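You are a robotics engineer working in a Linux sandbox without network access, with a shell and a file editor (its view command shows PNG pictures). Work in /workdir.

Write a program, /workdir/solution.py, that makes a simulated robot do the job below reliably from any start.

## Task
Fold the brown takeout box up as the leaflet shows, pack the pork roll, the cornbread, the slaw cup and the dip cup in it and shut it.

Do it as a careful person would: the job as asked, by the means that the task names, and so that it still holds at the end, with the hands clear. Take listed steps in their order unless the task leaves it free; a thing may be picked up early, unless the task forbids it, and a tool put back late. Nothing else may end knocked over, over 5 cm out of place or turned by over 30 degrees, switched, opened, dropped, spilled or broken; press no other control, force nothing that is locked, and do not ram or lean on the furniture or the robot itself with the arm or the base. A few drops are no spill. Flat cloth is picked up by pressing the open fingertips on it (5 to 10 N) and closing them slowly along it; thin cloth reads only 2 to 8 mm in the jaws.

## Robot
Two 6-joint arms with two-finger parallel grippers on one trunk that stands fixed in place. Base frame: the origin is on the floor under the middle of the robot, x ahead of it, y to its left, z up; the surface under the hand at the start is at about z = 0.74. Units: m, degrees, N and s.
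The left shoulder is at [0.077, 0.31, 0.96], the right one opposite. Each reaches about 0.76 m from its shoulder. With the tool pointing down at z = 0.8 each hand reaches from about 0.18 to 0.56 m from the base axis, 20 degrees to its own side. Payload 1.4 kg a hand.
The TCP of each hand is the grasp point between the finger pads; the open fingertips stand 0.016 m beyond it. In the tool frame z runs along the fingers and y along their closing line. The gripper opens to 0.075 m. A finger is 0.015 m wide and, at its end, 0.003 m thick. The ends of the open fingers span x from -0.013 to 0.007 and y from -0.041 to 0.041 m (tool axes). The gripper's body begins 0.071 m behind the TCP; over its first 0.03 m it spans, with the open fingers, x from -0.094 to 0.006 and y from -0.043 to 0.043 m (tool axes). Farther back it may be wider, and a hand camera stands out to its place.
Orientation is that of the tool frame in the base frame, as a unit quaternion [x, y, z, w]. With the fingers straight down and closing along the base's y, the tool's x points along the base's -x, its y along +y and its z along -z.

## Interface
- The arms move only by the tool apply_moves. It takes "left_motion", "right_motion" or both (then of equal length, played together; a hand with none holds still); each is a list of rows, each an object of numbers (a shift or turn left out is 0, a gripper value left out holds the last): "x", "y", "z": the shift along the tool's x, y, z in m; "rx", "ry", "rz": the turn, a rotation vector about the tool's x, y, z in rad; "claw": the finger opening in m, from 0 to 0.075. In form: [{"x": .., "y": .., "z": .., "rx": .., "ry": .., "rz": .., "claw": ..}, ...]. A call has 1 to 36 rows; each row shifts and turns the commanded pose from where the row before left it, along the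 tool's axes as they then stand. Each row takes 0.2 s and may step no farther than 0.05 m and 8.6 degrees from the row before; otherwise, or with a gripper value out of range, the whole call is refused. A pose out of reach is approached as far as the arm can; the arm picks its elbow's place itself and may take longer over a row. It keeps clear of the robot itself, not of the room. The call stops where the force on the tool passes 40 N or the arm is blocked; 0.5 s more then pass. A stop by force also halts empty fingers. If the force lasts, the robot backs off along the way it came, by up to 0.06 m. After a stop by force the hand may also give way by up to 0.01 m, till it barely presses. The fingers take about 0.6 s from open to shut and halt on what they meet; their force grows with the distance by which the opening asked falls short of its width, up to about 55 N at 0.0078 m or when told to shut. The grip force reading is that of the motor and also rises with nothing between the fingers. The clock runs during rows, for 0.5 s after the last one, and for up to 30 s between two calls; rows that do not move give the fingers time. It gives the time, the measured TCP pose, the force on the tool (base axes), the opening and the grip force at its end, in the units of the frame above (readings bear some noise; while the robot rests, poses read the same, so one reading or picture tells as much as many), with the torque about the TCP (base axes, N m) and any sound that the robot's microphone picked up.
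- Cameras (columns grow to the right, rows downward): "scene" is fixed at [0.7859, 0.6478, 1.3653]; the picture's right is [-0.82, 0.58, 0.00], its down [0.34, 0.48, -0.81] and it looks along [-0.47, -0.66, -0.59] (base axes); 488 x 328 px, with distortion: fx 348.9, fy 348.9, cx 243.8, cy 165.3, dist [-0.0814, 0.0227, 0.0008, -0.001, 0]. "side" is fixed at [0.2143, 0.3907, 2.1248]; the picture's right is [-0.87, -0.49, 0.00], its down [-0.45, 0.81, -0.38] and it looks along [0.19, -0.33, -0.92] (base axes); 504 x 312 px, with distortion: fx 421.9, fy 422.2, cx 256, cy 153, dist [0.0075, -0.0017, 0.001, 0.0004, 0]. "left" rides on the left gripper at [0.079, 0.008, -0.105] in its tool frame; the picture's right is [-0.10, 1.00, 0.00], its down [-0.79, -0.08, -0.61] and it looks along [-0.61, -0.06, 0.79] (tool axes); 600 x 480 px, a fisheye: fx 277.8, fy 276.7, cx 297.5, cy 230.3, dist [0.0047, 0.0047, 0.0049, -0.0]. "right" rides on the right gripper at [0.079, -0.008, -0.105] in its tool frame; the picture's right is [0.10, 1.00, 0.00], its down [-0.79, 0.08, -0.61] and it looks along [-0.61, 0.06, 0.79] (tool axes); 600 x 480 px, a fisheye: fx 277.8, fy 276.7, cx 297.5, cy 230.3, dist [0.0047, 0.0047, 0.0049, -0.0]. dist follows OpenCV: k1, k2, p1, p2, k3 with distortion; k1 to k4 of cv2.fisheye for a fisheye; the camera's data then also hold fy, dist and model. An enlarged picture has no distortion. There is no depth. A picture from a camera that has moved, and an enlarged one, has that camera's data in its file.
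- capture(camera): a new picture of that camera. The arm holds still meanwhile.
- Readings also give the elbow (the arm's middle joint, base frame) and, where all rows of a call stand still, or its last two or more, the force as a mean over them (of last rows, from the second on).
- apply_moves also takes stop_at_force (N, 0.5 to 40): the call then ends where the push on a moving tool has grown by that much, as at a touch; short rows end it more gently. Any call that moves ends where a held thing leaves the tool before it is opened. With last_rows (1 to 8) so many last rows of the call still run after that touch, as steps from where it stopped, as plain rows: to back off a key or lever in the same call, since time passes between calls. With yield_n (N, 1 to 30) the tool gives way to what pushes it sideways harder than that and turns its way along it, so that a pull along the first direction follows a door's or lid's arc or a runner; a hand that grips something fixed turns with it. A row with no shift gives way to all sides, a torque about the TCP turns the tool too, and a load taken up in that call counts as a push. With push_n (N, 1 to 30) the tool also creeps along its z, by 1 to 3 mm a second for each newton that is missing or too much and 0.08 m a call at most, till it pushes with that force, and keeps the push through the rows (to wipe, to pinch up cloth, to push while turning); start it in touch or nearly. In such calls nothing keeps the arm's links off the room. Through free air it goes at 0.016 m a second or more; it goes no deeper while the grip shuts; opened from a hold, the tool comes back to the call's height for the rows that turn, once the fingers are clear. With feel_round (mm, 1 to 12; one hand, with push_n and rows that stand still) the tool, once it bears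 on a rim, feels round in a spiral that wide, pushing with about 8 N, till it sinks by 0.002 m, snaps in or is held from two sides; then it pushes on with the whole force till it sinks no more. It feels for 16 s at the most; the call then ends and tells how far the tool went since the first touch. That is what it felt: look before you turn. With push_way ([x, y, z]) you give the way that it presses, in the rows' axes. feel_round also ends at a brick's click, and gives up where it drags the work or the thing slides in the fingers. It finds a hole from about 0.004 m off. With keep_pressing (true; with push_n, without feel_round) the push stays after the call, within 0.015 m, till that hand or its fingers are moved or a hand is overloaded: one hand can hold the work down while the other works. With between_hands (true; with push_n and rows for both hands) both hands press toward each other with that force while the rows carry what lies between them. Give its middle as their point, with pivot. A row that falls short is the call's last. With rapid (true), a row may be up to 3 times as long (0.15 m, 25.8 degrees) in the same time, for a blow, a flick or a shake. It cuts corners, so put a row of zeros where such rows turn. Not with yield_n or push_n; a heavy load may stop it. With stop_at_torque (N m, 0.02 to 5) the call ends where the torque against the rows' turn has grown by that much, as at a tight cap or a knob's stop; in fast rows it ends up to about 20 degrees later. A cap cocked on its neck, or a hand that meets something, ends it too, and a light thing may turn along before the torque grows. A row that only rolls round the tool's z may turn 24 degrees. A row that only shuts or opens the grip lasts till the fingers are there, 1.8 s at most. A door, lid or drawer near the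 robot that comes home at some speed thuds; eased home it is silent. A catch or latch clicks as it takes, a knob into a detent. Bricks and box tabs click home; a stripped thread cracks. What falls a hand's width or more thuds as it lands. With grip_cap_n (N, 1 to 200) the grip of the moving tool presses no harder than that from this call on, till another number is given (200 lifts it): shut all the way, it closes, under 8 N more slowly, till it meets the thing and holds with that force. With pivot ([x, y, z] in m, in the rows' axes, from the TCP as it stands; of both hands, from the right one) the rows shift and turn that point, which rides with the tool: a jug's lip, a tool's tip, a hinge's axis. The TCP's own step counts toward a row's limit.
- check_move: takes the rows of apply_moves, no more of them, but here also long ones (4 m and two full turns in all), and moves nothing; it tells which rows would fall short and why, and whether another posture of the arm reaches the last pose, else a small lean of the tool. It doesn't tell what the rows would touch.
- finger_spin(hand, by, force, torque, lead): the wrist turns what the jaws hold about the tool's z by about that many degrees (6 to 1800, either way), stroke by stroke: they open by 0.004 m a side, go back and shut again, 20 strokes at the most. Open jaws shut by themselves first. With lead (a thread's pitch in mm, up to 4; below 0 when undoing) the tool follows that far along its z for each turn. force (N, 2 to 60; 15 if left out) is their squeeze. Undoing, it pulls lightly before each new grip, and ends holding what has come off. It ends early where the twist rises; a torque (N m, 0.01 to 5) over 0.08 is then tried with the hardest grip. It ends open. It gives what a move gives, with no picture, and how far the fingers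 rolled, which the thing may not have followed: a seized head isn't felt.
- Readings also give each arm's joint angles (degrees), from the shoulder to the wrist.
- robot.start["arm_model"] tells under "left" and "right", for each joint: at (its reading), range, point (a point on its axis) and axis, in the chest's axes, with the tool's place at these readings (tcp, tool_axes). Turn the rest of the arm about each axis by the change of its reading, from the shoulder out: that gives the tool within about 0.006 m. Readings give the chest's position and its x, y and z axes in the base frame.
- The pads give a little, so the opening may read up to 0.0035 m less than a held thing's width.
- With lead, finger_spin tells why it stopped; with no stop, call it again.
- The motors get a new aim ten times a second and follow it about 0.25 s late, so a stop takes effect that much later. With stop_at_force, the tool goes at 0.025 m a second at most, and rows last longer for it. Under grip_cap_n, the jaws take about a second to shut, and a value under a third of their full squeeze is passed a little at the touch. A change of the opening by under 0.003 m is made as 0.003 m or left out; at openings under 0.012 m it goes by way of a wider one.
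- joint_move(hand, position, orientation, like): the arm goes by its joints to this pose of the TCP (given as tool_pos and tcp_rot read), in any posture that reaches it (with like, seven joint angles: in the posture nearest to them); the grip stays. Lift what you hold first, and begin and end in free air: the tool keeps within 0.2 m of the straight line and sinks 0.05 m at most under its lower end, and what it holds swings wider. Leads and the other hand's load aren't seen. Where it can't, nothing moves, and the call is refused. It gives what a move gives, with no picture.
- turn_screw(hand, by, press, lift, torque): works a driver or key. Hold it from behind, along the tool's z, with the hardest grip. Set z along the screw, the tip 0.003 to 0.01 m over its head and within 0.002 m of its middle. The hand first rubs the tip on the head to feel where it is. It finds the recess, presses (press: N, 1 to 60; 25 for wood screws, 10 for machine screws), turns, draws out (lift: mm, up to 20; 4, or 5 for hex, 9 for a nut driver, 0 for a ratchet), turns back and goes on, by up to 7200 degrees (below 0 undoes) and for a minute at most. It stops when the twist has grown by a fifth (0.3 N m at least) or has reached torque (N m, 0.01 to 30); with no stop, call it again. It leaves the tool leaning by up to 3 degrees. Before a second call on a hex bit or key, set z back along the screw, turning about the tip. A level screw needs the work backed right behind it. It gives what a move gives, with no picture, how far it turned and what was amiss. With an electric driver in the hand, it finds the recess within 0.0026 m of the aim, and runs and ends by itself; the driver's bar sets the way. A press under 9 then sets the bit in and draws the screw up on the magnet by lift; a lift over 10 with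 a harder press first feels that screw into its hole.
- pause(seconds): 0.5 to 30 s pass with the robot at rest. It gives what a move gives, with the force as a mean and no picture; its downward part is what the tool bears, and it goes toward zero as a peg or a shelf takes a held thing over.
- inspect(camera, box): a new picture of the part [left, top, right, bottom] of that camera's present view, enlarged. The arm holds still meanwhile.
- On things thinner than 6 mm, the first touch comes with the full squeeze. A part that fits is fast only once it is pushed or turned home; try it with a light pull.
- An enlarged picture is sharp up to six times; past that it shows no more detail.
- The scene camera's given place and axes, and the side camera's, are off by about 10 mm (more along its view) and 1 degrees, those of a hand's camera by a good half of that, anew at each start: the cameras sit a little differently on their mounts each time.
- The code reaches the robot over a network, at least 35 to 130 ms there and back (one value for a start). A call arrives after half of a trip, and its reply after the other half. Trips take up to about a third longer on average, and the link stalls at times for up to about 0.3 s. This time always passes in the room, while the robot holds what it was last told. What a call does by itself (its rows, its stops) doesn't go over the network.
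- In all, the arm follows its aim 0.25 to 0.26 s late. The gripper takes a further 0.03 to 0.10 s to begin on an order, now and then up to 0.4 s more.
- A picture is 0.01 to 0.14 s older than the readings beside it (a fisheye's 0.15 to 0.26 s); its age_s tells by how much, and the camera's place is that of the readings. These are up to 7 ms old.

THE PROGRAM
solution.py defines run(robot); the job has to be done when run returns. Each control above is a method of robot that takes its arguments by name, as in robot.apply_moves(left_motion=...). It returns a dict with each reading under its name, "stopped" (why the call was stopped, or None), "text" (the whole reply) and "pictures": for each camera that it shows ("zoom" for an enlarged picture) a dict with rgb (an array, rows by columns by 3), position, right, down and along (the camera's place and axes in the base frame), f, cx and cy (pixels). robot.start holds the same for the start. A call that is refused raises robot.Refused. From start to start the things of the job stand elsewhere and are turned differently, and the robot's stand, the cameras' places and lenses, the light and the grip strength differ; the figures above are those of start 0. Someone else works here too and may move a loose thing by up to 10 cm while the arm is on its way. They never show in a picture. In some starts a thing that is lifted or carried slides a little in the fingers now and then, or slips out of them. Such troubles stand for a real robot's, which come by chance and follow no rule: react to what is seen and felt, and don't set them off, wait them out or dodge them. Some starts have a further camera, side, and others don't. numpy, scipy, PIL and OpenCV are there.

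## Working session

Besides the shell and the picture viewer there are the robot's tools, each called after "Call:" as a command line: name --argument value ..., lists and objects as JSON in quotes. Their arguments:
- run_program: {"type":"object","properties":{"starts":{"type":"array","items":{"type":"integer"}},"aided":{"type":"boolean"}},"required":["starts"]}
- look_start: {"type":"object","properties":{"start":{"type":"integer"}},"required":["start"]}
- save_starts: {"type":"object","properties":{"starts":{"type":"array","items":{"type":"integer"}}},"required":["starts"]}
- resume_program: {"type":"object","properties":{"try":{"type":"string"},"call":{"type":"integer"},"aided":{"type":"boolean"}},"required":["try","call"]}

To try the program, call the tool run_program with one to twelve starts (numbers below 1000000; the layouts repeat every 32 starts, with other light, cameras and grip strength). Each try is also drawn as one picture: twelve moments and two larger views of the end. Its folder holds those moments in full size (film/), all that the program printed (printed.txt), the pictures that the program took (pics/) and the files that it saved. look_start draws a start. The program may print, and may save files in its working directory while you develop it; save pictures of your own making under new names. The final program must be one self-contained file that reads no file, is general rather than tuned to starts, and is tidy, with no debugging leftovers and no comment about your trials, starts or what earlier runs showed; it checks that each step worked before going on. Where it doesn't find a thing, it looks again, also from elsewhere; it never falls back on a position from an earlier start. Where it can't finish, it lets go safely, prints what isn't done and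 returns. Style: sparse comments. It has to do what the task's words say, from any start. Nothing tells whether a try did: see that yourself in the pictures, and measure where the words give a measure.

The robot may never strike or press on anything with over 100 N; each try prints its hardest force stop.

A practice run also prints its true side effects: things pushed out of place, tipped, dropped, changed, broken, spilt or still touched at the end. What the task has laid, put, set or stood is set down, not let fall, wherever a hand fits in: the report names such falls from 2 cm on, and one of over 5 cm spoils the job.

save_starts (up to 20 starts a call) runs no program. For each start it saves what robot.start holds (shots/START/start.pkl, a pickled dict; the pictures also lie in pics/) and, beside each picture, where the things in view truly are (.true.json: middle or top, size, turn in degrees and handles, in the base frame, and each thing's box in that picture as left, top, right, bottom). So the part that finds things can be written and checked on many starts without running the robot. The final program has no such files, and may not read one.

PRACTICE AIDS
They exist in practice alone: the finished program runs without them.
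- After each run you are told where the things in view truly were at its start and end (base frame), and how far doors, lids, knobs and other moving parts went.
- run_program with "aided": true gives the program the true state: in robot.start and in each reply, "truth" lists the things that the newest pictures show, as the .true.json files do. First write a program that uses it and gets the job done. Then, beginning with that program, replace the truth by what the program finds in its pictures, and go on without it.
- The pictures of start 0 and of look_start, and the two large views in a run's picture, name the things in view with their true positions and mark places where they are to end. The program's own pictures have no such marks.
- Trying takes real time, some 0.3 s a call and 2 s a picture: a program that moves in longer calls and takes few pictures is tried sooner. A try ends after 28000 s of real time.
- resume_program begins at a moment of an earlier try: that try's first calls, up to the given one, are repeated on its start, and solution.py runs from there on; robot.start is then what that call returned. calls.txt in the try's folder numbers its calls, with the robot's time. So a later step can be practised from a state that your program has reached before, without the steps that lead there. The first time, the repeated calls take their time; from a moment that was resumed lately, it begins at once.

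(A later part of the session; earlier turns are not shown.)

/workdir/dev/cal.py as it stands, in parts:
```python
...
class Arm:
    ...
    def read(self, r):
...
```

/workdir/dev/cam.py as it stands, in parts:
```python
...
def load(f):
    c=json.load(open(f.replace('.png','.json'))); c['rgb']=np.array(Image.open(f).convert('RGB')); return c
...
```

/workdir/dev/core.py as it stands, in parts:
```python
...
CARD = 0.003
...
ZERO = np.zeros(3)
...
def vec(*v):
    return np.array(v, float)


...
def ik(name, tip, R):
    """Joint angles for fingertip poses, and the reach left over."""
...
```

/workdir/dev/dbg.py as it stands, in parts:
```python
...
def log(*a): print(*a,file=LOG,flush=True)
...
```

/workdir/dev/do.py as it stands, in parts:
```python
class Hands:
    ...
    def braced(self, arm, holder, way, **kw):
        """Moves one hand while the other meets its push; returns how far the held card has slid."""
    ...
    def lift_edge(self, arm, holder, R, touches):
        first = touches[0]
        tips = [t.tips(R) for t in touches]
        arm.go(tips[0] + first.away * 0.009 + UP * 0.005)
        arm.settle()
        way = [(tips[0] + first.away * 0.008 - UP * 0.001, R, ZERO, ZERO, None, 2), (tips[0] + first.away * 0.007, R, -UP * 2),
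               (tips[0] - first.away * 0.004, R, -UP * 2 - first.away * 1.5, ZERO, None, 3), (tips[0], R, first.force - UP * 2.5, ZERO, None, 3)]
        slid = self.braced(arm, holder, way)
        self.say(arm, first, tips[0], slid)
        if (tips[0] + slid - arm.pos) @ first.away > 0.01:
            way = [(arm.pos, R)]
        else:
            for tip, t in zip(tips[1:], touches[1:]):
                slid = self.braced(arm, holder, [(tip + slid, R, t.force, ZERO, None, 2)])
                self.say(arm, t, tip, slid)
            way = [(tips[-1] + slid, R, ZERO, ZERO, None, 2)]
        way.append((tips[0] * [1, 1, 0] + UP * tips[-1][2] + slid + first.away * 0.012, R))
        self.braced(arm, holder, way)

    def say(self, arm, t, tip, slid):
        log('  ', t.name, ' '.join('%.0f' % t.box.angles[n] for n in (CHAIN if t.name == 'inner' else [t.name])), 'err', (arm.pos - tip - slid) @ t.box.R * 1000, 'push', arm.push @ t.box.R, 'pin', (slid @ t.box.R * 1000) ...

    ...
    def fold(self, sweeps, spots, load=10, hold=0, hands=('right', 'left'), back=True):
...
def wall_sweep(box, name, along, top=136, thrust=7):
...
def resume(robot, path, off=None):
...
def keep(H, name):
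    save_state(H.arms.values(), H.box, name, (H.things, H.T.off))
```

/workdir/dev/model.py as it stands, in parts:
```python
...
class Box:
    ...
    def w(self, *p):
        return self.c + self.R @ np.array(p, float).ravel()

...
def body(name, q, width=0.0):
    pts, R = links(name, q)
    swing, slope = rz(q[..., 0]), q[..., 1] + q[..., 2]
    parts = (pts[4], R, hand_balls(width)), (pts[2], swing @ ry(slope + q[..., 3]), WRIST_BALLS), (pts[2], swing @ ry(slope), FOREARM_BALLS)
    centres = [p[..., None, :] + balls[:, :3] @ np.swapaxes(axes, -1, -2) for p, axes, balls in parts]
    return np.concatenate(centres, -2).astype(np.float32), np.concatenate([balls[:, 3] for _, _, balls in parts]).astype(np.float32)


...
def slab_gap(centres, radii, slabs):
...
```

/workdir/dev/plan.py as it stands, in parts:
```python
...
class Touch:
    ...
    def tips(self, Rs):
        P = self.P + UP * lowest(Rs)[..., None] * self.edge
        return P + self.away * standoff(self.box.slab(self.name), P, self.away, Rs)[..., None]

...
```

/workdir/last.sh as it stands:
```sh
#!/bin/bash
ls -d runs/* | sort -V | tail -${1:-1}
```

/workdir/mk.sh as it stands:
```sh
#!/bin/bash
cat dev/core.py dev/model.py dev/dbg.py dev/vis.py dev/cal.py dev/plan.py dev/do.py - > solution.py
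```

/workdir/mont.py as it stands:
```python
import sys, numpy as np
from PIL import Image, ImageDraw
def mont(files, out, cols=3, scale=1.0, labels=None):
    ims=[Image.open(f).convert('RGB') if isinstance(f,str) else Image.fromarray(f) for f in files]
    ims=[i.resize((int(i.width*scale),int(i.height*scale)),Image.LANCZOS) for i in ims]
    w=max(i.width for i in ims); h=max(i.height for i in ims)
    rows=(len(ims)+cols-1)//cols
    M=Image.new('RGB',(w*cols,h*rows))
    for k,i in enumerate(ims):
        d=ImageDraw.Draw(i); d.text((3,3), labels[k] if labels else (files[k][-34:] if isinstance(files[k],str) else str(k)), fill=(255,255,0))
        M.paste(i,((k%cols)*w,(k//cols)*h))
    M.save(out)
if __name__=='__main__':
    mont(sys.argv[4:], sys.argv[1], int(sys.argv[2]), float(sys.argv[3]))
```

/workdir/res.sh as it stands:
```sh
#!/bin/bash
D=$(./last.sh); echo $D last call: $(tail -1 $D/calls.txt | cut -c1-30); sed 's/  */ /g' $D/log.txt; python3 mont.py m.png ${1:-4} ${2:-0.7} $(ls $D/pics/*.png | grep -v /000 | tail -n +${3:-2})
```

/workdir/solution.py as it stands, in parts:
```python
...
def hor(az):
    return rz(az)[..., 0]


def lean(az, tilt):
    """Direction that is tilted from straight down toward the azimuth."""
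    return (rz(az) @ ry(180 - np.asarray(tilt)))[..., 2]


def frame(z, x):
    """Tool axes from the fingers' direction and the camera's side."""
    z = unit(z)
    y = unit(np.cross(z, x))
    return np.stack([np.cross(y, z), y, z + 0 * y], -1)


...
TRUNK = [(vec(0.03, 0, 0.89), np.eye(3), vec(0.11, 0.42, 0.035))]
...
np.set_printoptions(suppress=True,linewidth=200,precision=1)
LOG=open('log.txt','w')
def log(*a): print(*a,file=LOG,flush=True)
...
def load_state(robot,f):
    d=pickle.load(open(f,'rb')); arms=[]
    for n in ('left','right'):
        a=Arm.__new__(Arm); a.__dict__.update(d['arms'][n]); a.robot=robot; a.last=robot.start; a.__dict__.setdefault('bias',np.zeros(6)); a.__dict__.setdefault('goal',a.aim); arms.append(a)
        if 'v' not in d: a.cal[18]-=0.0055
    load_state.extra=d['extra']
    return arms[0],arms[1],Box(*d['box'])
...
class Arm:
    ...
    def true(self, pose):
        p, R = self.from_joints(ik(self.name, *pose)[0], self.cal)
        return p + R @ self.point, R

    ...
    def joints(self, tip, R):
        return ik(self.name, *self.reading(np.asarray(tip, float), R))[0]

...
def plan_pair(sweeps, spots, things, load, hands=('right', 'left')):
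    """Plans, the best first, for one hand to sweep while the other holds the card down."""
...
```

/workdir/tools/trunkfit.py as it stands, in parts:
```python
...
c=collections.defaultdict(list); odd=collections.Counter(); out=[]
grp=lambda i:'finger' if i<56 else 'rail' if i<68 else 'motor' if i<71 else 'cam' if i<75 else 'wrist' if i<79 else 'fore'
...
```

Call:
run_program --starts '[17]'

```text
start 17: the program ran to its end; ended at 54 s after 446 calls; force stops 0; side effects: none; picture: runs/048_start17/film.png
truly, at the start (base frame, m): brown takeout box middle [0.412, -0.213, 0.741], turned 175.0 degrees; pork roll middle [0.495, 0.037, 0.759], turned -2.0 degrees; brown takeout box inside top [0.412, -0.215, 0.743], turned 175.0 degrees; cornbread middle [0.349, 0.072, 0.757], turned 54.0 degrees; slaw cup middle [0.577, 0.185, 0.76], turned -172.0 degrees; dip cup middle [0.459, 0.211, 0.756], turned 15.0 degrees; brown takeout box right side middle [0.285, -0.203, 0.741], turned to 0.0 degrees (shut 90.0, open 0.0); brown takeout box right front ear middle [0.294, -0.086, 0.741], turned to -0.0 degrees (shut 90.0, open 0.0); brown takeout box front wall middle [0.422, -0.095, 0.741], turned to -0.0 degrees (shut 90.0, open 0.0); brown takeout box wall top middle [0.424, -0.066, 0.741], turned to -0.0 degrees (shut 90.0, open 0.0); brown takeout box right back ear middle [0.275, -0.32, 0.741], turned to 0.0 degrees (shut 90.0, open 0.0); brown takeout box inner wall middle [0.426, -0.036, 0.741], turned to -0.0 degrees (shut 90.0, open 0.0); brown takeout box back wall middle [0.403, -0.331, 0.741], turned to -0.0 degrees (shut 90.0, open 0.0); brown takeout box left side middle [0.54, -0.223, 0.741], turned to 0.0 degrees (shut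 90.0, open 0.0); brown takeout box left front ear middle [0.549, -0.106, 0.741], turned to -0.0 degrees (shut 90.0, open 0.0); brown takeout box right lid wing middle [0.276, -0.438, 0.741], turned to 0.0 degrees (shut 90.0, open 0.0)
truly, at the end (base frame, m): brown takeout box middle [0.412, -0.213, 0.741], turned 175.0 degrees; pork roll middle [0.495, 0.037, 0.759], turned -2.0 degrees; brown takeout box inside top [0.412, -0.215, 0.743], turned 175.0 degrees; cornbread middle [0.349, 0.072, 0.757], turned 54.0 degrees; slaw cup middle [0.577, 0.185, 0.76], turned -172.0 degrees; dip cup middle [0.459, 0.211, 0.756], turned 15.0 degrees; brown takeout box lid middle [0.394, -0.444, 0.741], turned to 0.0 degrees (shut 90.0, open 0.0); brown takeout box right lid wing middle [0.276, -0.438, 0.741], turned to 0.0 degrees (shut 90.0, open 0.0); brown takeout box back wall middle [0.403, -0.331, 0.741], turned to -0.0 degrees (shut 90.0, open 0.0); brown takeout box right back ear middle [0.275, -0.32, 0.741], turned to 0.0 degrees (shut 90.0, open 0.0); brown takeout box lid flap middle [0.386, -0.552, 0.741], turned to 0.0 degrees (shut 90.0, open 0.0); brown takeout box left lid wing middle [0.511, -0.457, 0.741], turned to 0.0 degrees (shut 90.0, open 0.0); brown takeout box left back ear middle [0.531, -0.341, 0.741], turned to 0.0 degrees (shut 90.0, open 0.0); brown takeout box right side middle [0.285, -0.203, 0.741], turned to 0.0 degrees (shut 90.0, open 0.0); brown takeout box left side middle [0.54, -0.223, 0.741], turned to 0.0 degrees (shut 90.0, open 0.0); brown takeout box front wall middle [0.422, -0.095, 0.741], turned to -0.0 degrees (shut 90.0, open 0.0)
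truly, parts that move: brown takeout box right side turns from 90 (shut) to 0 (open) degrees: 0 at the start, 0 to 0 on the way, 0 at the end; brown takeout box right front ear turns from 90 (shut) to 0 (open) degrees: -0 at the start, -0 to -0 on the way, -0 at the end; brown takeout box front wall turns from 90 (shut) to 0 (open) degrees: -0 at the start, -0 to -0 on the way, -0 at the end; brown takeout box wall top turns from 90 (shut) to 0 (open) degrees: -0 at the start, -0 to -0 on the way, -0 at the end; brown takeout box right back ear turns from 90 (shut) to 0 (open) degrees: 0 at the start, 0 to 0 on the way, 0 at the end; brown takeout box inner wall turns from 90 (shut) to 0 (open) degrees: -0 at the start, -0 to -0 on the way, -0 at the end; brown takeout box back wall turns from 90 (shut) to 0 (open) degrees: -0 at the start, -0 to -0 on the way, -0 at the end; brown takeout box left side turns from 90 (shut) to 0 (open) degrees: 0 at the start, 0 to 0 on the way, 0 at the end
```

```bash
cd /workdir; python3 tools/trunkfit.py 25
```

```text
Counter({'right hand would fall short: row (row : the arm would meet the other arm; short by m and d': 1})
free [-45.1 -36.6  15.3]
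cam 108 [-47.6 -38.9  14.3  38.8  68.3]
finger 34 [-43.6 -30.6   2.9  37.6  52.2]
fore 1 [46.4 46.4 46.4 46.4 46.4]
motor 10 [-12.8  -5.5   9.4  28.5  34. ]
rail 87 [-49.  -21.1  11.9  34.9  55. ]
wrist 27 [-39.4  -5.8  20.1  35.3  51. ]
68 right cam [ 169. -172.  772.] [ 276. -187.  657.] [ 26.  39. 142. -10.  -6.  34.]
66 right cam [ 179. -193.  778.] [ 315. -247.  722.] [ 42.  43. 130.  15. -52.  31.]
66 right cam [ 180. -348.  780.] [ 298. -421.  705.] [  3.  42. 149. -30. -45. -13.]
55 right rail [177.  71. 796.] [231.  41. 688.] [ 62.  51.  98.  33.  15. -71.]
54 right rail [ 176. -153.  796.] [ 190. -261.  736.] [ 40.  49. 122.  55.  -3. -71.]
53 left rail [196. 191. 817.] [208. 133. 744.] [  -5.   35.  157.   -0.  -42. -112.]
53 right rail [ 180. -312.  800.] [ 154. -357.  722.] [  6.  43. 138.  41. -34.  87.]
53 right cam [ 124. -267.  998.] [ 257. -326.  939.] [  8. -39. 140.  50. -21.  20.]
52 left finger [179. 226. 962.] [182. 222. 963.] [-76. -48. 139.  69.  33.   1.]
51 left wrist [224. 463. 951.] [162. 501. 715.] [ 45.  27. 146.   2.  31. -36.]
51 left rail [133. 336. 991.] [217. 321. 953.] [ 63. -66. 151.  62. -42. -16.]
50 right finger [ 186. -138.  949.] [ 191. -136.  950.] [ 53. -43. 140.  46.  -2.   5.]
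46 left fore [226.   6. 927.] [ 153. -150.  712.] [-61.  55. 113. -26. -41. -37.]
45 right rail [ 178. -415.  809.] [ 145. -465.  731.] [ -23.   42.  136.   38.  -25. -105.]
44 left cam [188. -95. 812.] [323. -14. 799.] [ -67.   38.  102.   41.   53. -104.]
44 right cam [183. -76. 808.] [ 220. -201.  721.] [ 38.  49. 112.  57. -19.  78.]
43 right cam [ 190. -188.  817.] [ 297. -295.  774.] [ 21.   3. 159.  -0. -37.  59.]
43 right cam [ 132. -282.  988.] [ 220. -155.  960.] [ 24. -47. 144.  42.  26. -17.]
43 left cam [128. 332. 988.] [192. 274. 856.] [ 11.  -1. 138.  58. -21.  17.]
42 left rail [179. -95. 812.] [248. -48. 721.] [-66.  46.  98.  32.  -2.  56.]
41 left rail [176. 142. 813.] [206. 211. 714.] [-40.  39. 129.  42.  -6.  90.]
41 right cam [ 178. -404.  807.] [ 241. -439.  668.] [ -6.  49. 141.  -9. -32. -35.]
41 right wrist [226.  10. 941.] [260. -46. 700.] [  62.   43.  114.   33.   -4. -108.]
40 right cam [ 189. -396.  820.] [ 319. -448.  749.] [-35.  16. 149. -14.  10.  -6.]
39 left finger [181. 246. 877.] [185. 244. 875.] [ 16.  11. 134.  66. -31.   8.]
```

```bash
cd /workdir; cat >> tools/trunkfit.py <<'E'
Cs=[body(o[1],o[5]) for o in out]; C=np.array([c[0] for c in Cs]); r=Cs[0][1]
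Fr=np.array([body(n,ik(n,tips[-1],R)[0])[0] for n,tips,R,text in D if text.startswith('every')])
def slabs(x): return [(vec((x[0]-0.1)/2,0,(x[2]+x[3])/2),np.eye(3),vec((x[0]+0.1)/2,x[1],(x[3]-x[2])/2)),(vec(0,0,0.7),np.eye(3),vec(x[4],x[5],0.7))]
f=lambda x: np.r_[slab_gap(C,r,slabs(x)),np.minimum(0,slab_gap(Fr,r,slabs(x)))].astype(float)
fit=least_squares(f,[0.17,0.42,0.83,0.95,0.08,0.08],loss='soft_l1',f_scale=0.005,diff_step=1e-3); print(fit.x*1000); g=fit.fun[:len(C)]*1000; print(np.percentile(g,[0,1,10,50,90,99,100]),fit.fun[len(C):].min())
for i in np.argsort(-np.abs(g))[:12]:
    k=slab_gap(C[i][:,None],r[:,None],slabs(fit.x)).argmin(); print(round(g[i]),out[i][1],grp(k),(C[i][k]*1000).round(0),out[i][5].round(0))
E
python3 tools/trunkfit.py 0 | tail -15
```

```text
wrist 27 [-39.4  -5.8  20.1  35.3  51. ]
[162.5 434.5 790.9 866.2  49.3 -29.8]
[-19.8 -16.1  -7.2   0.2  22.2  88.7 111.7] -0.00999282207340002
112 right cam [ 124. -267.  998.] [  8. -39. 140.  50. -21.  20.]
101 right cam [ 132. -282.  988.] [ 24. -47. 144.  42.  26. -17.]
96 left finger [179. 226. 962.] [-76. -48. 139.  69.  33.   1.]
85 left finger [187. 258. 949.] [-76. -23. 140.  78.  39.   1.]
84 right finger [ 186. -138.  949.] [ 53. -43. 140.  46.  -2.   5.]
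77 right finger [ 171. -235.  944.] [-11. -66. 147.  67.  23.  19.]
76 right finger [ 152. -104.  944.] [ 40. -41. 145.  40.  36. -18.]
69 right cam [ 151. -277.  955.] [-13. -22. 147.  34.   2.  18.]
66 right finger [  94. -392.  934.] [-79. -29. 134.  77.   3.  12.]
64 left fore [ -40.  104. 1117.] [ 63. -66. 151.  62. -42. -16.]
59 right finger [ 95. -97. 927.] [ 72. -46. 147.  40.  13. -17.]
56 right finger [ 221. -337.  873.] [ -9. -12. 142.  46.  -1.  -7.]
```

```bash
cd /workdir; python3 - <<'E'
s=open('tools/trunkfit.py').read()
s=s.replace("(vec(0,0,0.7),np.eye(3),vec(x[4],x[5],0.7))]","*[(vec(0.06,y,0.9),np.eye(3),vec(x[4],x[5],x[6])) for y in (0.3,-0.3)]]").replace("[0.17,0.42,0.83,0.95,0.08,0.08]","[0.162,0.434,0.79,0.866,0.06,0.06,0.1]")
open('tools/trunkfit.py','w').write(s)
E
python3 tools/trunkfit.py 0 | tail -14
```

```text
[163.1 434.1 791.6 858.4  50.   33.5 115.1]
[-21.4 -14.2  -6.5   0.3   5.   65.2  98.4] -0.009328234940767288
98 left finger [108. -47. 958.] [-78.  -5. 115.  47.   8. -91.]
74 left rail [ 61.  16. 948.] [-97.   5. 123.  48.  48.  54.]
68 left finger [100. -69. 928.] [-98.  22.  92.  62.  20.  52.]
64 left finger [ 136. -110.  924.] [-96.   9. 120.  18.  28.  78.]
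34 right cam [  91. -307. 1069.] [-79. -29. 134.  77.   3.  12.]
25 left rail [116. 227. 996.] [-76. -23. 140.  78.  39.   1.]
-21 left cam [108. 332. 905.] [ -4.   5. 155.  26.   2.  15.]
21 right cam [ 151. -277.  955.] [-13. -22. 147.  34.   2.  18.]
-17 left cam [113. 321. 904.] [ -1.   5. 153.  25.  13.   5.]
16 left cam [ 146.  315. 1009.] [ 16.  11. 134.  66. -31.   8.]
-14 left cam [116. 331. 984.] [-62. -46. 156.  50.  28.  21.]
-14 left cam [168.  32. 861.] [-63.  65.  74.  74.  34. -29.]
```

```bash
cd /workdir; python3 - <<'E'
s=open('dev/model.py').read()
s=s[:s.index("TRUNK =")]+'''TRUNK = [(vec(*middle), np.eye(3), vec(*half)) for middle, half in (
    ((0.03, 0, 0.826), (0.134, 0.435, 0.035)), ((0, 0, 0.9), (0.14, 0.12, 0.06)),
    ((0.06, 0.3, 0.94), (0.055, 0.05, 0.1)), ((0.06, -0.3, 0.94), (0.055, 0.05, 0.1)))]
'''
open('dev/model.py','w').write(s)
s=open('dev/do.py').read()
s=s.replace('''        slid = self.braced(arm, holder, way)
        self.say(arm, first, tips[0], slid)
''','''        self.say(arm, first, tips[0], ZERO)
        for point in way:
            slid = self.braced(arm, holder, [point])
            self.say(arm, first, tips[0], slid)
''').replace('''            way = [(arm.pos, R)]''','''            assert 0''')
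open('dev/do.py','w').write(s)
E
./mk.sh <<'E'
def run(robot):
    H,L,R,B=resume(robot,'/workdir/runs/025_start17/cal.pkl',(0.412,-0.213,175))
    for n in ('near','far'):
        try: H.fold([wall_sweep(B,n,a) for a in (-0.04,0,0.04)],[B.w(x,y,CARD) for x in (-0.04,0.04) for y in (-0.13,-0.06,0)],load=12,hold=12)
        except (Failed,AssertionError) as e:
            log(e); robot.capture(camera='right'); robot.capture(camera='left'); robot.capture(camera='scene'); return
    keep(H,'s2')
E
```

```text
(no output)
```

Call:
resume_program --try "025_start17" --call 41 --aided true

```text
start 17: the program ran to its end; ended at 91 s after 8 calls; force stops 0; side effects: takeout is still touched; picture: runs/049_start17/film.png
truly, at the start (base frame, m): brown takeout box middle [0.412, -0.213, 0.741], turned 175.0 degrees; pork roll middle [0.495, 0.037, 0.759], turned -2.0 degrees; brown takeout box inside top [0.412, -0.215, 0.743], turned 175.0 degrees; cornbread middle [0.349, 0.072, 0.757], turned 54.0 degrees; slaw cup middle [0.577, 0.185, 0.76], turned -172.0 degrees; dip cup middle [0.459, 0.211, 0.756], turned 15.0 degrees; brown takeout box right side middle [0.285, -0.203, 0.741], turned to 0.0 degrees (shut 90.0, open 0.0); brown takeout box right front ear middle [0.294, -0.086, 0.741], turned to -0.0 degrees (shut 90.0, open 0.0); brown takeout box front wall middle [0.422, -0.095, 0.741], turned to -0.0 degrees (shut 90.0, open 0.0); brown takeout box wall top middle [0.424, -0.066, 0.741], turned to -0.0 degrees (shut 90.0, open 0.0); brown takeout box right back ear middle [0.275, -0.32, 0.741], turned to 0.0 degrees (shut 90.0, open 0.0); brown takeout box inner wall middle [0.426, -0.036, 0.741], turned to -0.0 degrees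 (shut 90.0, open 0.0); brown takeout box back wall middle [0.403, -0.331, 0.741], turned to -0.0 degrees (shut 90.0, open 0.0); brown takeout box left side middle [0.54, -0.223, 0.741], turned to 0.0 degrees (shut 90.0, open 0.0); brown takeout box left front ear middle [0.549, -0.106, 0.741], turned to -0.0 degrees (shut 90.0, open 0.0); brown takeout box right lid wing middle [0.276, -0.438, 0.741], turned to 0.0 degrees (shut 90.0, open 0.0)
truly, at the end (base frame, m): brown takeout box middle [0.412, -0.213, 0.741], turned 175.0 degrees; pork roll middle [0.495, 0.037, 0.759], turned -2.0 degrees; brown takeout box inside top [0.412, -0.215, 0.743], turned 175.0 degrees; cornbread middle [0.349, 0.072, 0.757], turned 54.0 degrees; slaw cup middle [0.577, 0.185, 0.76], turned -172.0 degrees; dip cup middle [0.459, 0.211, 0.756], turned 15.0 degrees; brown takeout box right side middle [0.285, -0.203, 0.741], turned to 0.0 degrees (shut 90.0, open 0.0); brown takeout box left side middle [0.54, -0.223, 0.741], turned to 0.0 degrees (shut 90.0, open 0.0); brown takeout box right front ear middle [0.294, -0.086, 0.742], turned to -0.0 degrees (shut 90.0, open 0.0); brown takeout box back wall middle [0.403, -0.331, 0.741], turned to 0.0 degrees (shut 90.0, open 0.0); brown takeout box front wall middle [0.422, -0.095, 0.741], turned to 0.0 degrees (shut 90.0, open 0.0); brown takeout box left back ear middle [0.531, -0.341, 0.741], turned to 0.0 degrees (shut 90.0, open 0.0); brown takeout box left front ear middle [0.549, -0.106, 0.742], turned to 0.0 degrees (shut 90.0, open 0.0); brown takeout box wall top middle [0.424, -0.066, 0.742], turned to -0.0 degrees (shut 90.0, open 0.0); brown takeout box right back ear middle [0.275, -0.32, 0.741], turned to 0.0 degrees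 (shut 90.0, open 0.0); brown takeout box inner wall middle [0.426, -0.036, 0.742], turned to -0.0 degrees (shut 90.0, open 0.0)
truly, parts that move: brown takeout box right side turns from 90 (shut) to 0 (open) degrees: 0 at the start, 0 to 0 on the way, 0 at the end; brown takeout box right front ear turns from 90 (shut) to 0 (open) degrees: -0 at the start, -0 to -0 on the way, -0 at the end; brown takeout box front wall turns from 90 (shut) to 0 (open) degrees: -0 at the start, -0 to -0 on the way, 0 at the end; brown takeout box wall top turns from 90 (shut) to 0 (open) degrees: -0 at the start, -0 to -0 on the way, -0 at the end; brown takeout box right back ear turns from 90 (shut) to 0 (open) degrees: 0 at the start, 0 to 0 on the way, 0 at the end; brown takeout box inner wall turns from 90 (shut) to 0 (open) degrees: -0 at the start, -0 to -0 on the way, -0 at the end; brown takeout box back wall turns from 90 (shut) to 0 (open) degrees: -0 at the start, -0 to -0 on the way, 0 at the end; brown takeout box left side turns from 90 (shut) to 0 (open) degrees: 0 at the start, 0 to 0 on the way, 0 at the end
```

```bash
cd /workdir; ./res.sh 4 0.7 | cut -c1-190
```

```text
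runs/049_start17 last call: 49 91.0 s capture
plan 0.74 left near [48. 81. 86.] z [-0.2 0.4 -0.9] x [ 0.1 -0.9 -0.5] pin [-40. -0.] [ 0.1 -0.8 -0.6] t 4
NOTE left left hand out of reach, approached as far as the arm can: row 20 (row 20: the arm would meet the robot's body; short by 0.019 m and 2.0 degrees)
the left arm was held up
```

```bash
cd /workdir; cat > t.py <<'E'
import sys; exec(open('solution.py').read().replace("LOG=open('log.txt','w')","LOG=sys.stdout"))
class Rb: start={}
L,R,B=load_state(Rb,'runs/025_start17/cal.pkl'); things=pickle.load(open('runs/037_start17/s2.pkl','rb'))['extra'][0]
P=plan_pair([wall_sweep(B,'near',a) for a in (-0.04,0,0.04)],[B.w(x,y,CARD) for x in (-0.04,0.04) for y in (-0.13,-0.06,0)],things,12)
total,hand,sweep,Rr,entry,spot,grip,*info=P[0]
for a in (L,R):
    for tip in (B.w(0,0,0),B.w(0.15,0,0.03),B.w(-0.15,0,0)):
        Q=frame(lean(0,10),hor(180)) ; print(a.name,a.joints(tip,Q)-ik(a.name,tip,Q)[0])
for q in (ik('left',entry,Rr)[0],L.joints(entry,Rr)):
    C,r=body('left',q); g=slab_gap(C[:,None],r[:,None],TRUNK); i=g.argmin(); print(q,g[i]*1000,i,C[i]*1000); print(C[75:]*1000)
for p in P[:12]: print(np.round(p[0],2),p[1],np.round(p[-3:],2))
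E
python3 t.py
```

```text
left [-2.  -1.5  1.5 -2.2  1.5  0.3]
left [-2.2 -1.9  1.6 -2.   1.4  0.1]
left [-1.7 -1.2  1.5 -2.4  1.6  0.6]
right [-0.2  3.5 -5.3  7.5  0.5 -2.8]
right [-0.9  3.9 -4.   5.9  0.7 -3.5]
right [ -0.    8.6 -16.5  13.5   0.5  -2.6]
[-71.6  44.   89.2  16.8   3.   14.9] 15.0681 56 [ 194.1 -150.3  857.5]
[[ 224.7 -195.9  992.6]
 [ 221.1 -185.  1012.6]
 [ 210.5 -153.2  980.6]
 [ 195.7 -108.6 1018.2]
 [ 183.7  -72.4 1054.2]
 [ 170.4  -32.3 1094. ]
 [ 158.9    2.2 1128.3]
 [ 148.6   33.3 1159.1]
 [ 136.1   70.9 1182.7]]
[-73.9  43.1  88.4  15.8   5.2  14.5] 4.755146 56 [ 181.7 -163.6  869.7]
[[ 205.1 -204.3 1007.7]
 [ 201.7 -192.3 1027.1]
 [ 192.9 -161.7  993.5]
 [ 179.4 -114.8 1028.7]
 [ 168.5  -76.9 1063.3]
 [ 156.5  -35.2 1101.7]
 [ 146.1    0.8 1134.8]
 [ 136.8   33.2 1164.6]
 [ 125.6   72.  1186.9]]
0.74 left [0.1 0.8 0.9]
0.65 left [0.1 0.8 0.8]
0.56 left [0.1 0.8 0.9]
0.13 left [0.1 0.4 0.8]
0.09 left [0.1 0.3 0.9]
0.01 left [0.1 0.3 0.9]
-0.09 right [0.  0.8 0.6]
-0.1 right [0.1 0.8 0.6]
-0.11 right [0.1 0.5 0.7]
-0.11 right [0.1 0.5 0.7]
-0.15 right [0.1 0.6 0.7]
-0.22 right [0.1 0.7 0.7]
```

```bash
cd /workdir; sed -n '/^class Pinch/,$p;' runs/022_start*/solution.py | head -5; sed -n '/^def run/,$p' runs/022_start*/solution.py; cut -c1-170 runs/022_start*/log.txt | head -40; grep -n "def \|^class " runs/022_start*/solution.py | tail -8
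```

```text
def run(robot):
    L,R,B=load_state(robot,'/workdir/runs/012_start9/cal.pkl')
    a=L
    y,pitch=-0.02,10
    def ori(phi): return B.R@ry(-phi)@rx(pitch)@frame(-UP,vec(0,-1,0))
    def pose(A,phi,w,F,share=0,P=0):
        d=B.R@ry(-phi)@vec(w/2+0.0015,0,0); F=B.R@vec(*F)
        return B.w(A)+d,ori(phi),F,np.cross(d*(2*share-1),F)+B.R@vec(0,-P*w,0)
    th=0
    for trial,(N,cap,top) in enumerate(((26,8,34),(22,6,34),(20,6,34),(18,6,34))):
        w=0.075; x=0.1016+0.053*np.cos(np.radians(th))+0.006-w-0.0015; x=max(x,0.072)
        A=vec(x,y,0.003)
        a.bias*=0
        a.go(*pose(A+[0,0,0.06],-2.5,w,(0,0,0)),claw=w); a.go(*pose(A+[0,0,0.008],-2.5,w,(0,0,0))); a.settle()
        a.path([pose(A-[0,0,0.002],-2.5,w,(0,0,0)),pose(A,-2.5,w,(0,0,-18),0.5)],step=0.004); show('down',a,B)
        a.grip(0,cap,4); show('close',a,B)
        w=a.width
        a.path([pose(A,phi,w-phi*0.0001*(1+trial),(-3,0,-N),0,4) for phi in np.linspace(3,top,7)],turn=8,step=0.03); show('roll',a,B)
        robot.capture(camera='left')
        a.go(*pose(A,top,0.075,(0,0,-8)),claw=0.075,hold=2,grip_cap_n=200); show('open',a,B)
        a.go(*pose(A+[0,0,0.003],5,0.075,(0,0,-4))); show('back',a,B)
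        t=truth(a.last)['box']; B.set(*t['centre'][:2],t['yaw']); th=truth(a.last).get('rs',0)
    a.by([0,0,0.08])
    r=robot.pause(seconds=10); log(tstr(r)); robot.capture(camera='left')
    save_state([L,R],B,'s')
down tip (123.9 -19.9 0.7) err (1 0 -1) (-0 -0 -0) push (-0.0 -0.1 -17.7) |F| 19 w 74.6 0.1 [449 86 741 -177 t0] 
close tip (124.9 -20.8 0.3) err (2 -1 -1) (-0 -1 -0) push (-0.1 -0.1 -17.6) |F| 19 w 65.7 6.2 [447 86 741 -177 t0] 
roll tip (114.2 -21.1 17.6) err (3 -1 -4) (-1 0 -1) push (-0.1 0.1 -23.7) |F| 27 w 58.7 6.3 [447 86 741 -177 t0] rs=44
open tip (121.8 -19.9 25.8) err (5 0 1) (-0 -2 -0) push (0.1 -0.0 -7.7) |F| 11 w 74.2 0.0 [447 86 741 -177 t0] rs=18
back tip (130.4 -20.5 8.2) err (7 -1 -1) (-0 -2 -0) push (-0.5 -0.1 -3.9) |F| 7 w 74.5 0.0 [447 86 741 -177 t0] rs=18
down tip (122.1 -20.4 0.5) err (2 -0 -1) (0 -0 0) push (-0.1 -0.1 -17.7) |F| 19 w 74.3 0.1 [447 86 741 -177 t0] rs=18
close tip (122.7 -20.9 0.2) err (2 -1 -1) (-0 -0 -0) push (-0.1 -0.1 -17.6) |F| 20 w 65.2 5.3 [444 86 741 -176 t0] rs=18
roll tip (111.5 -21.7 17.3) err (4 -2 -3) (-1 -0 -0) push (-0.8 0.1 -19.9) |F| 22 w 54.6 4.2 [444 86 741 -176 t0] rs=64
open tip (120.6 -20.1 25.7) err (7 -0 1) (-0 -2 0) push (-0.0 -0.2 -7.4) |F| 10 w 74.1 0.1 [444 86 741 -176 t0] rs=29
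back tip (128.7 -21.4 8.2) err (8 -1 -1) (-0 -2 0) push (-0.5 -0.2 -3.8) |F| 6 w 74.3 0.0 [444 86 741 -176 t0] rs=29
down tip (118.1 -20.3 0.4) err (2 -0 -1) (0 -1 0) push (-0.1 -0.1 -17.6) |F| 19 w 74.5 0.1 [444 86 741 -176 t0] rs=29
close tip (118.1 -21.1 0.2) err (2 -1 -1) (-0 -0 0) push (0.0 -0.0 -17.5) |F| 20 w 61.5 4.1 [441 87 741 -176 t0] rs=32
roll tip (101.2 -20.9 13.2) err (1 -1 -5) (-1 0 -0) push (-1.1 0.1 -17.7) |F| 21 w 40.9 0.0 [441 87 741 -176 t0] rs=92
open tip (116.2 -19.5 25.9) err (6 1 1) (-0 -2 1) push (-0.1 -0.3 -7.7) |F| 9 w 74.1 0.2 [441 87 741 -176 t0] rs=46
back tip (124.6 -20.9 8.2) err (8 -1 -1) (-0 -2 0) push (-0.6 -0.2 -3.9) |F| 8 w 74.3 0.0 [441 87 741 -176 t0] rs=46
down tip (112.9 -19.7 0.7) err (2 0 -1) (-0 -0 0) push (-0.1 -0.1 -17.9) |F| 19 w 74.3 0.1 [441 87 741 -176 t0] rs=46
close tip (102.6 -20.1 0.4) err (-8 -0 -1) (-1 3 0) push (1.4 0.3 -15.8) |F| 17 w 18.9 3.5 [436 87 741 -175 t0] rs=81
roll tip (91.5 -20.7 5.2) err (16 -1 -0) (-2 -2 0) push (-4.9 -0.3 -16.1) |F| 18 w 8.1 6.5 [436 87 741 -175 t0] rs=134
open tip (118.7 -18.7 26.8) err (14 1 2) (-1 -4 1) push (-1.5 -0.8 -6.9) |F| 10 w 74.3 0.0 [436 87 741 -175 t0] rs=68
back tip (127.2 -21.2 9.2) err (16 -1 -0) (-1 -4 0) push (-1.5 -0.3 -4.8) |F| 6 w 74.6 0.2 [436 87 741 -175 t0] rs=68
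[437 87 741 -175 t0] rs=68
367:    def w(self, *p):
370:    def b(self, p):
374:def take_view(arm, box, dbg=None):
391:def calibrate(arms, box):
395:    def residuals(x):
417:def run(robot):
421:    def ori(phi): return B.R@ry(-phi)@rx(pitch)@frame(-UP,vec(0,-1,0))
422:    def pose(A,phi,w,F,share=0,P=0):
```

```bash
cd /workdir; cut -c1-150 runs/037_start17/log.txt | grep -v stroke | head -40; cut -c1-150 runs/036_start17/log.txt | grep -v stroke | head -30
```

```text
plan near score 0.95 -10 1 lee 17 room 24
press A (-16.3 0.0 2.9) B (60.7 0.2 1.0) phi -1.4 w 75.0 F [ 0.  1. 13.] [412 -213 741 175 t0] 
close A (-16.6 0.2 3.1) B (57.1 0.1 1.0) phi -1.6 w 71.7 F [ 3.  2. 15.] [412 -213 741 175 t0] 
roll9 A (-16.7 -0.8 2.8) B (51.3 -0.7 12.0) phi 7.7 w 66.6 F [ 8.  0. 21.] [411 -213 741 176 t0] rs=12
near lifted [411 -213 741 176 t0] rs=18
plan far score 1.00 0 1 lee 19 room 24
NOTE right right hand out of reach, approached as far as the arm can: row 31 (row 31: joint 4 at its end (1 is at the shoulder); short by 0.01 m and 6
press A (-13.6 3.1 3.6) B (63.4 2.8 2.3) phi -1.0 w 75.0 F [-1. -1. 11.] [411 -213 741 176 t0] rs=18
close A (-11.8 3.6 3.8) B (54.9 3.4 2.4) phi -1.2 w 64.7 F [ 2. -0. 11.] [411 -213 741 176 t0] rs=18
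roll9 A (-14.1 2.8 3.1) B (35.4 2.9 9.5) phi 7.4 w 47.9 F [ 3. -1. 20.] [413 -213 741 175 t0] rs=18
far high [411 -213 741 176 t0] rs=18
plan far score 1.00 0 1 lee 19 room 24
press A (-17.4 2.9 3.6) B (59.3 2.9 0.6) phi -2.2 w 74.8 F [-3. -1. 12.] [411 -213 741 176 t0] rs=18
close A (-15.8 2.9 3.9) B (55.5 2.9 1.1) phi -2.2 w 69.4 F [ 2.  0. 11.] [411 -213 741 176 t0] rs=18
roll9 A (-20.4 -7.4 2.8) B (47.2 -6.9 12.8) phi 8.4 w 66.4 F [ 6. -1. 16.] [411 -213 741 176 t0] ls=15 rs=18
far lifted [407 -214 741 176 t0] ls=3 rs=18
plan far score 1.00 0 1 lee 20 room 24
press A (-15.6 3.7 3.7) B (61.4 3.8 0.8) phi -2.2 w 75.0 F [-6. -0. 11.] [407 -214 741 176 t0] ls=3 rs=18
close A (-15.7 4.3 3.9) B (55.2 4.6 0.9) phi -2.5 w 68.9 F [ 2. -1. 11.] [408 -214 741 176 t0] ls=3 rs=18
roll9 A (-18.8 -6.9 2.7) B (48.4 -6.4 11.5) phi 7.5 w 65.8 F [ 4. -2. 20.] [407 -215 741 176 t0] ls=14 rs=18
far lifted [405 -215 741 176 t0] ls=7 rs=18
plan far score 1.00 0 1 lee 20 room 24
press A (-15.6 3.8 3.6) B (61.2 3.4 0.5) phi -2.3 w 74.8 F [-8. -1. 11.] [405 -215 741 176 t0] ls=7 rs=18
close A (-13.8 -7.4 3.7) B (55.7 -7.4 0.9) phi -2.3 w 67.5 F [ 3.  1. 12.] [406 -215 741 176 t0] ls=7 rs=18
roll9 A (-17.1 -6.6 2.6) B (48.3 -6.0 12.2) phi 8.3 w 64.1 F [ 5. -1. 19.] [406 -215 741 176 t0] ls=21 rs=18
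far lifted [401 -216 741 176 t0] ls=18 rs=18
LOOK [401 -216 741 176 t0] ls=18 rs=18
pair 0.93 left near [  60.   24. 1000.   69.   16.] z [-0.16, 0.62, -0.77] x [0.1, -0.76, -0.64] q [-65.  43. 106.  -8.  -9.  16.] | pin 0.90 [0.  0. 
t 34
pin force 18.0
NOTE left left hand out of reach, approached as far as the arm can: row 22 (row 22: the arm would meet the robot's body; short by 0.016 m and 0.0 degr
LOOK [401 -216 741 176 t0] ls=18 rbe=-1 rfe=-1 rs=74
pair 0.67 right far [  14.   23. 1000.   52.   19.] z [-0.02, -0.64, -0.77] x [-0.06, 0.77, -0.64] q [ -6.  63.  61.  56.  40. -96.] | pin 0.77 [ 40. 
t 6
pin force 14.0
NOTE right right hand out of reach, approached as far as the arm can: row 16 (row 16: joint 4 at its end (1 is at the shoulder); short by 0.008 m and 
LOOK [397 -217 742 174 t0] lbe=-1 ls=81 rbe=-1 rfe=-1 rs=74
plan near score 0.95 -10 1 lee 17 room 24
press A (-15.3 1.2 2.6) B (61.7 1.4 1.5) phi -0.9 w 75.0 F [-1. -0. 12.] [412 -213 741 175 t0] 
close A (-14.6 0.7 3.2) B (53.5 0.8 1.2) phi -1.7 w 66.1 F [ 1.  1. 10.] [412 -213 741 176 t0] 
roll9 A (-13.2 0.2 3.1) B (50.2 0.4 12.8) phi 8.7 w 62.2 F [ 9.  0. 20.] [412 -213 741 176 t0] rs=13
top A (-16.4 -0.7 3.0) B (21.1 -0.3 30.1) phi 35.9 w 44.2 F [ 4. -0. 18.] [411 -213 741 176 t0] rs=9
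near lifted [411 -213 741 176 t0] rs=9
plan near score 0.95 -10 1 lee 16 room 24
press A (-17.4 -0.5 3.2) B (59.6 -0.1 1.9) phi -1.0 w 75.0 F [ 0.  1. 10.] [411 -213 741 176 t0] rs=9
close A (-16.8 -0.5 2.8) B (52.0 -0.3 0.9) phi -1.7 w 66.9 F [ 2.  0. 13.] [411 -212 741 176 t0] rs=9
roll9 A (-13.8 -1.1 3.0) B (47.9 -0.7 12.8) phi 9.0 w 60.5 F [ 8.  0. 19.] [412 -213 741 175 t0] rs=23
top A (-14.9 -1.4 2.8) B (29.0 -0.6 36.3) phi 37.3 w 53.2 F [ 8.  1. 19.] [414 -213 741 175 t0] rs=54
near lifted [414 -213 741 175 t0] rs=22
plan far score 1.00 0 1 lee 18 room 24
NOTE right right hand out of reach, approached as far as the arm can: row 31 (row 31: joint 4 at its end (1 is at the shoulder); short by 0.01 m and 6
press A (-15.4 2.0 3.7) B (61.6 1.7 2.4) phi -1.0 w 75.0 F [-3.  1. 12.] [414 -213 741 175 t0] rs=22
close A (-14.6 3.5 3.7) B (54.9 3.6 2.1) phi -1.3 w 67.5 F [ 2. -0. 12.] [414 -213 741 175 t0] rs=22
roll9 A (-18.1 -8.5 2.5) B (47.9 -8.2 11.7) phi 8.0 w 64.7 F [ 4. -1. 19.] [414 -213 741 175 t0] ls=13 rs=22
NOTE right stopped in row 5 (right hand): the arm was blocked (hand on something outside); the commanded pose is now the measured one
top A (-9.0 -7.2 6.3) B (22.5 -7.1 30.6) phi 37.8 w 37.8 F [ 3.  1. -2.] [416 -213 741 175 t0] ls=2 rs=22
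far lifted [409 -213 742 176 t0] ls=2 rs=22
plan far score 1.00 0 1 lee 19 room 24
press A (-19.1 3.7 5.4) B (57.0 4.1 3.5) phi -1.4 w 74.2 F [-9.  1. 13.] [413 -212 742 175 t0] rs=22
close A (-10.8 4.5 3.7) B (53.4 4.9 3.3) phi -0.3 w 62.2 F [-2.  0. 11.] [413 -212 741 176 t0] rs=22
roll9 A (-13.3 -6.4 2.7) B (26.9 -6.0 8.3) phi 8.0 w 38.6 F [ 5.  1. 17.] [414 -212 741 176 t0] ls=2 rs=22
far slipped [413 -212 742 176 t0] ls=2 rs=22
plan far score 1.00 0 1 lee 18 room 24
press A (-14.7 3.3 3.6) B (62.3 3.0 3.1) phi -0.4 w 75.0 F [-3.  1. 10.] [413 -212 741 176 t0] ls=2 rs=22
close A (-14.6 3.8 3.7) B (54.6 3.8 2.5) phi -1.0 w 67.2 F [ 4. -0. 10.] [413 -212 741 176 t0] ls=2 rs=22
NOTE right stopped in row 6 (right hand): the force on the tool passed its limit at 40 N (the readings are from after the stop); the commanded pose is
roll9 A (-18.3 -6.0 3.9) B (45.7 -6.1 13.1) phi 8.2 w 62.7 F [-1. -0.  1.] [412 -212 741 176 t0] ls=3 rs=22
```

```bash
cd /workdir; sed -n '/^def run/,$p' runs/025_start17/solution.py; cut -c1-200 runs/025_start17/log.txt | head -30; python3 - <<'E'
import json,glob
for n in range(31):
    seen=None
    for f in glob.glob(f'/workdir/shots/{n}/pics/*.true.json'):
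        d=json.load(open(f)); d=d if isinstance(d,list) else d.get('things',d)
        for t in d:
            if isinstance(t,dict) and t.get('name')=='leaflet': seen=t
    if seen: print(n,{k:v for k,v in seen.items() if k!='name'})
E
```

```text
def run(robot):
    L,R=Arm(robot,'left'),Arm(robot,'right'); tb=truth(robot.start)['box']; B=Box(*tb['centre'][:2],tb['yaw']); rng=np.random.default_rng(0)
    park(L); park(R)
    for a in (R,L):
        k=0; h=a.name
        while k<8:
            t=B.w(rng.uniform(-0.06,0.12),rng.uniform(-0.2,0.2),rng.uniform(0.05,0.14))
            az=azimuth(t-shoulder(h))
            Rr=frame(lean(az+rng.uniform(-90,90),rng.uniform(0,45)),hor(az+180+rng.uniform(-90,90)))
            if not feasible(h,t,Rr): continue
            if k==0: a.go([t[0],t[1],0.93],Rr)
            a.go(t,Rr,hold=1); log(take_view(a,B)); k+=1
        a.go([*a.pos[:2],0.93]); park(a)
    t0=time.time(); log('rms',calibrate([L,R],B),B.c*1000,B.yaw,time.time()-t0)
    for a in (L,R): log(len(a.views),len(a.tips),a.cal/CAL_SIGMA)
    robot.capture(camera='scene')
    save_state([L,R],B,'cal')
117
NOTE right right hand out of reach, approached as far as the arm can: row 8 (row 8: joint 6 at its end (1 is at the shoulder); short by 0.005 m and 4.0 degrees)
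155
95
116
108
129
149
110
184
190
186
192
167
160
158
152
rms 0.6595163289587945 [ 417.9 -213.3  740. ] 175.59261477454055 11.125266313552856
8 12 [ 0.6 -0.3  0.9  0.3 -0.9 -0.5  1.1  0.2 -0.4  0.8 -2.8  0.3  0.3  0.  -1.2 -0.6 -0.1  0.5  2.3  0.   0.4  0.1 -0.2  0.6 -0.6]
8 11 [ 0.2 -0.5  0.2 -1.4 -0.1  0.9 -1.3 -0.2 -0.1 -0.3 -0.9  0.1 -0.1  0.4 -0.  -0.6  0.4 -0.2  2.5 -1.5 -1.1  0.3 -0.   0.1 -0.6]
8 {'centre': [0.475, -0.405, 0.873], 'size': [0.42, 0.193, 0.265], 'yaw': -131.0, 'tilt': 0, 'foot_top_z': [0.74, 1.005], 'box': [-25, 234, 58, 397]}
24 {'centre': [0.431, -0.433, 0.873], 'size': [0.42, 0.193, 0.265], 'yaw': -142.0, 'tilt': 0, 'foot_top_z': [0.74, 1.005], 'box': [-21, 126, 136, 425]}
28 {'centre': [0.479, -0.429, 0.873], 'size': [0.42, 0.193, 0.265], 'yaw': -132.0, 'tilt': 0, 'foot_top_z': [0.74, 1.005], 'box': [-23, 170, 47, 349]}
29 {'centre': [0.475, -0.497, 0.873], 'size': [0.42, 0.193, 0.265], 'yaw': -142.0, 'tilt': 0, 'foot_top_z': [0.74, 1.005], 'box': [-24, 261, 56, 412]}
```

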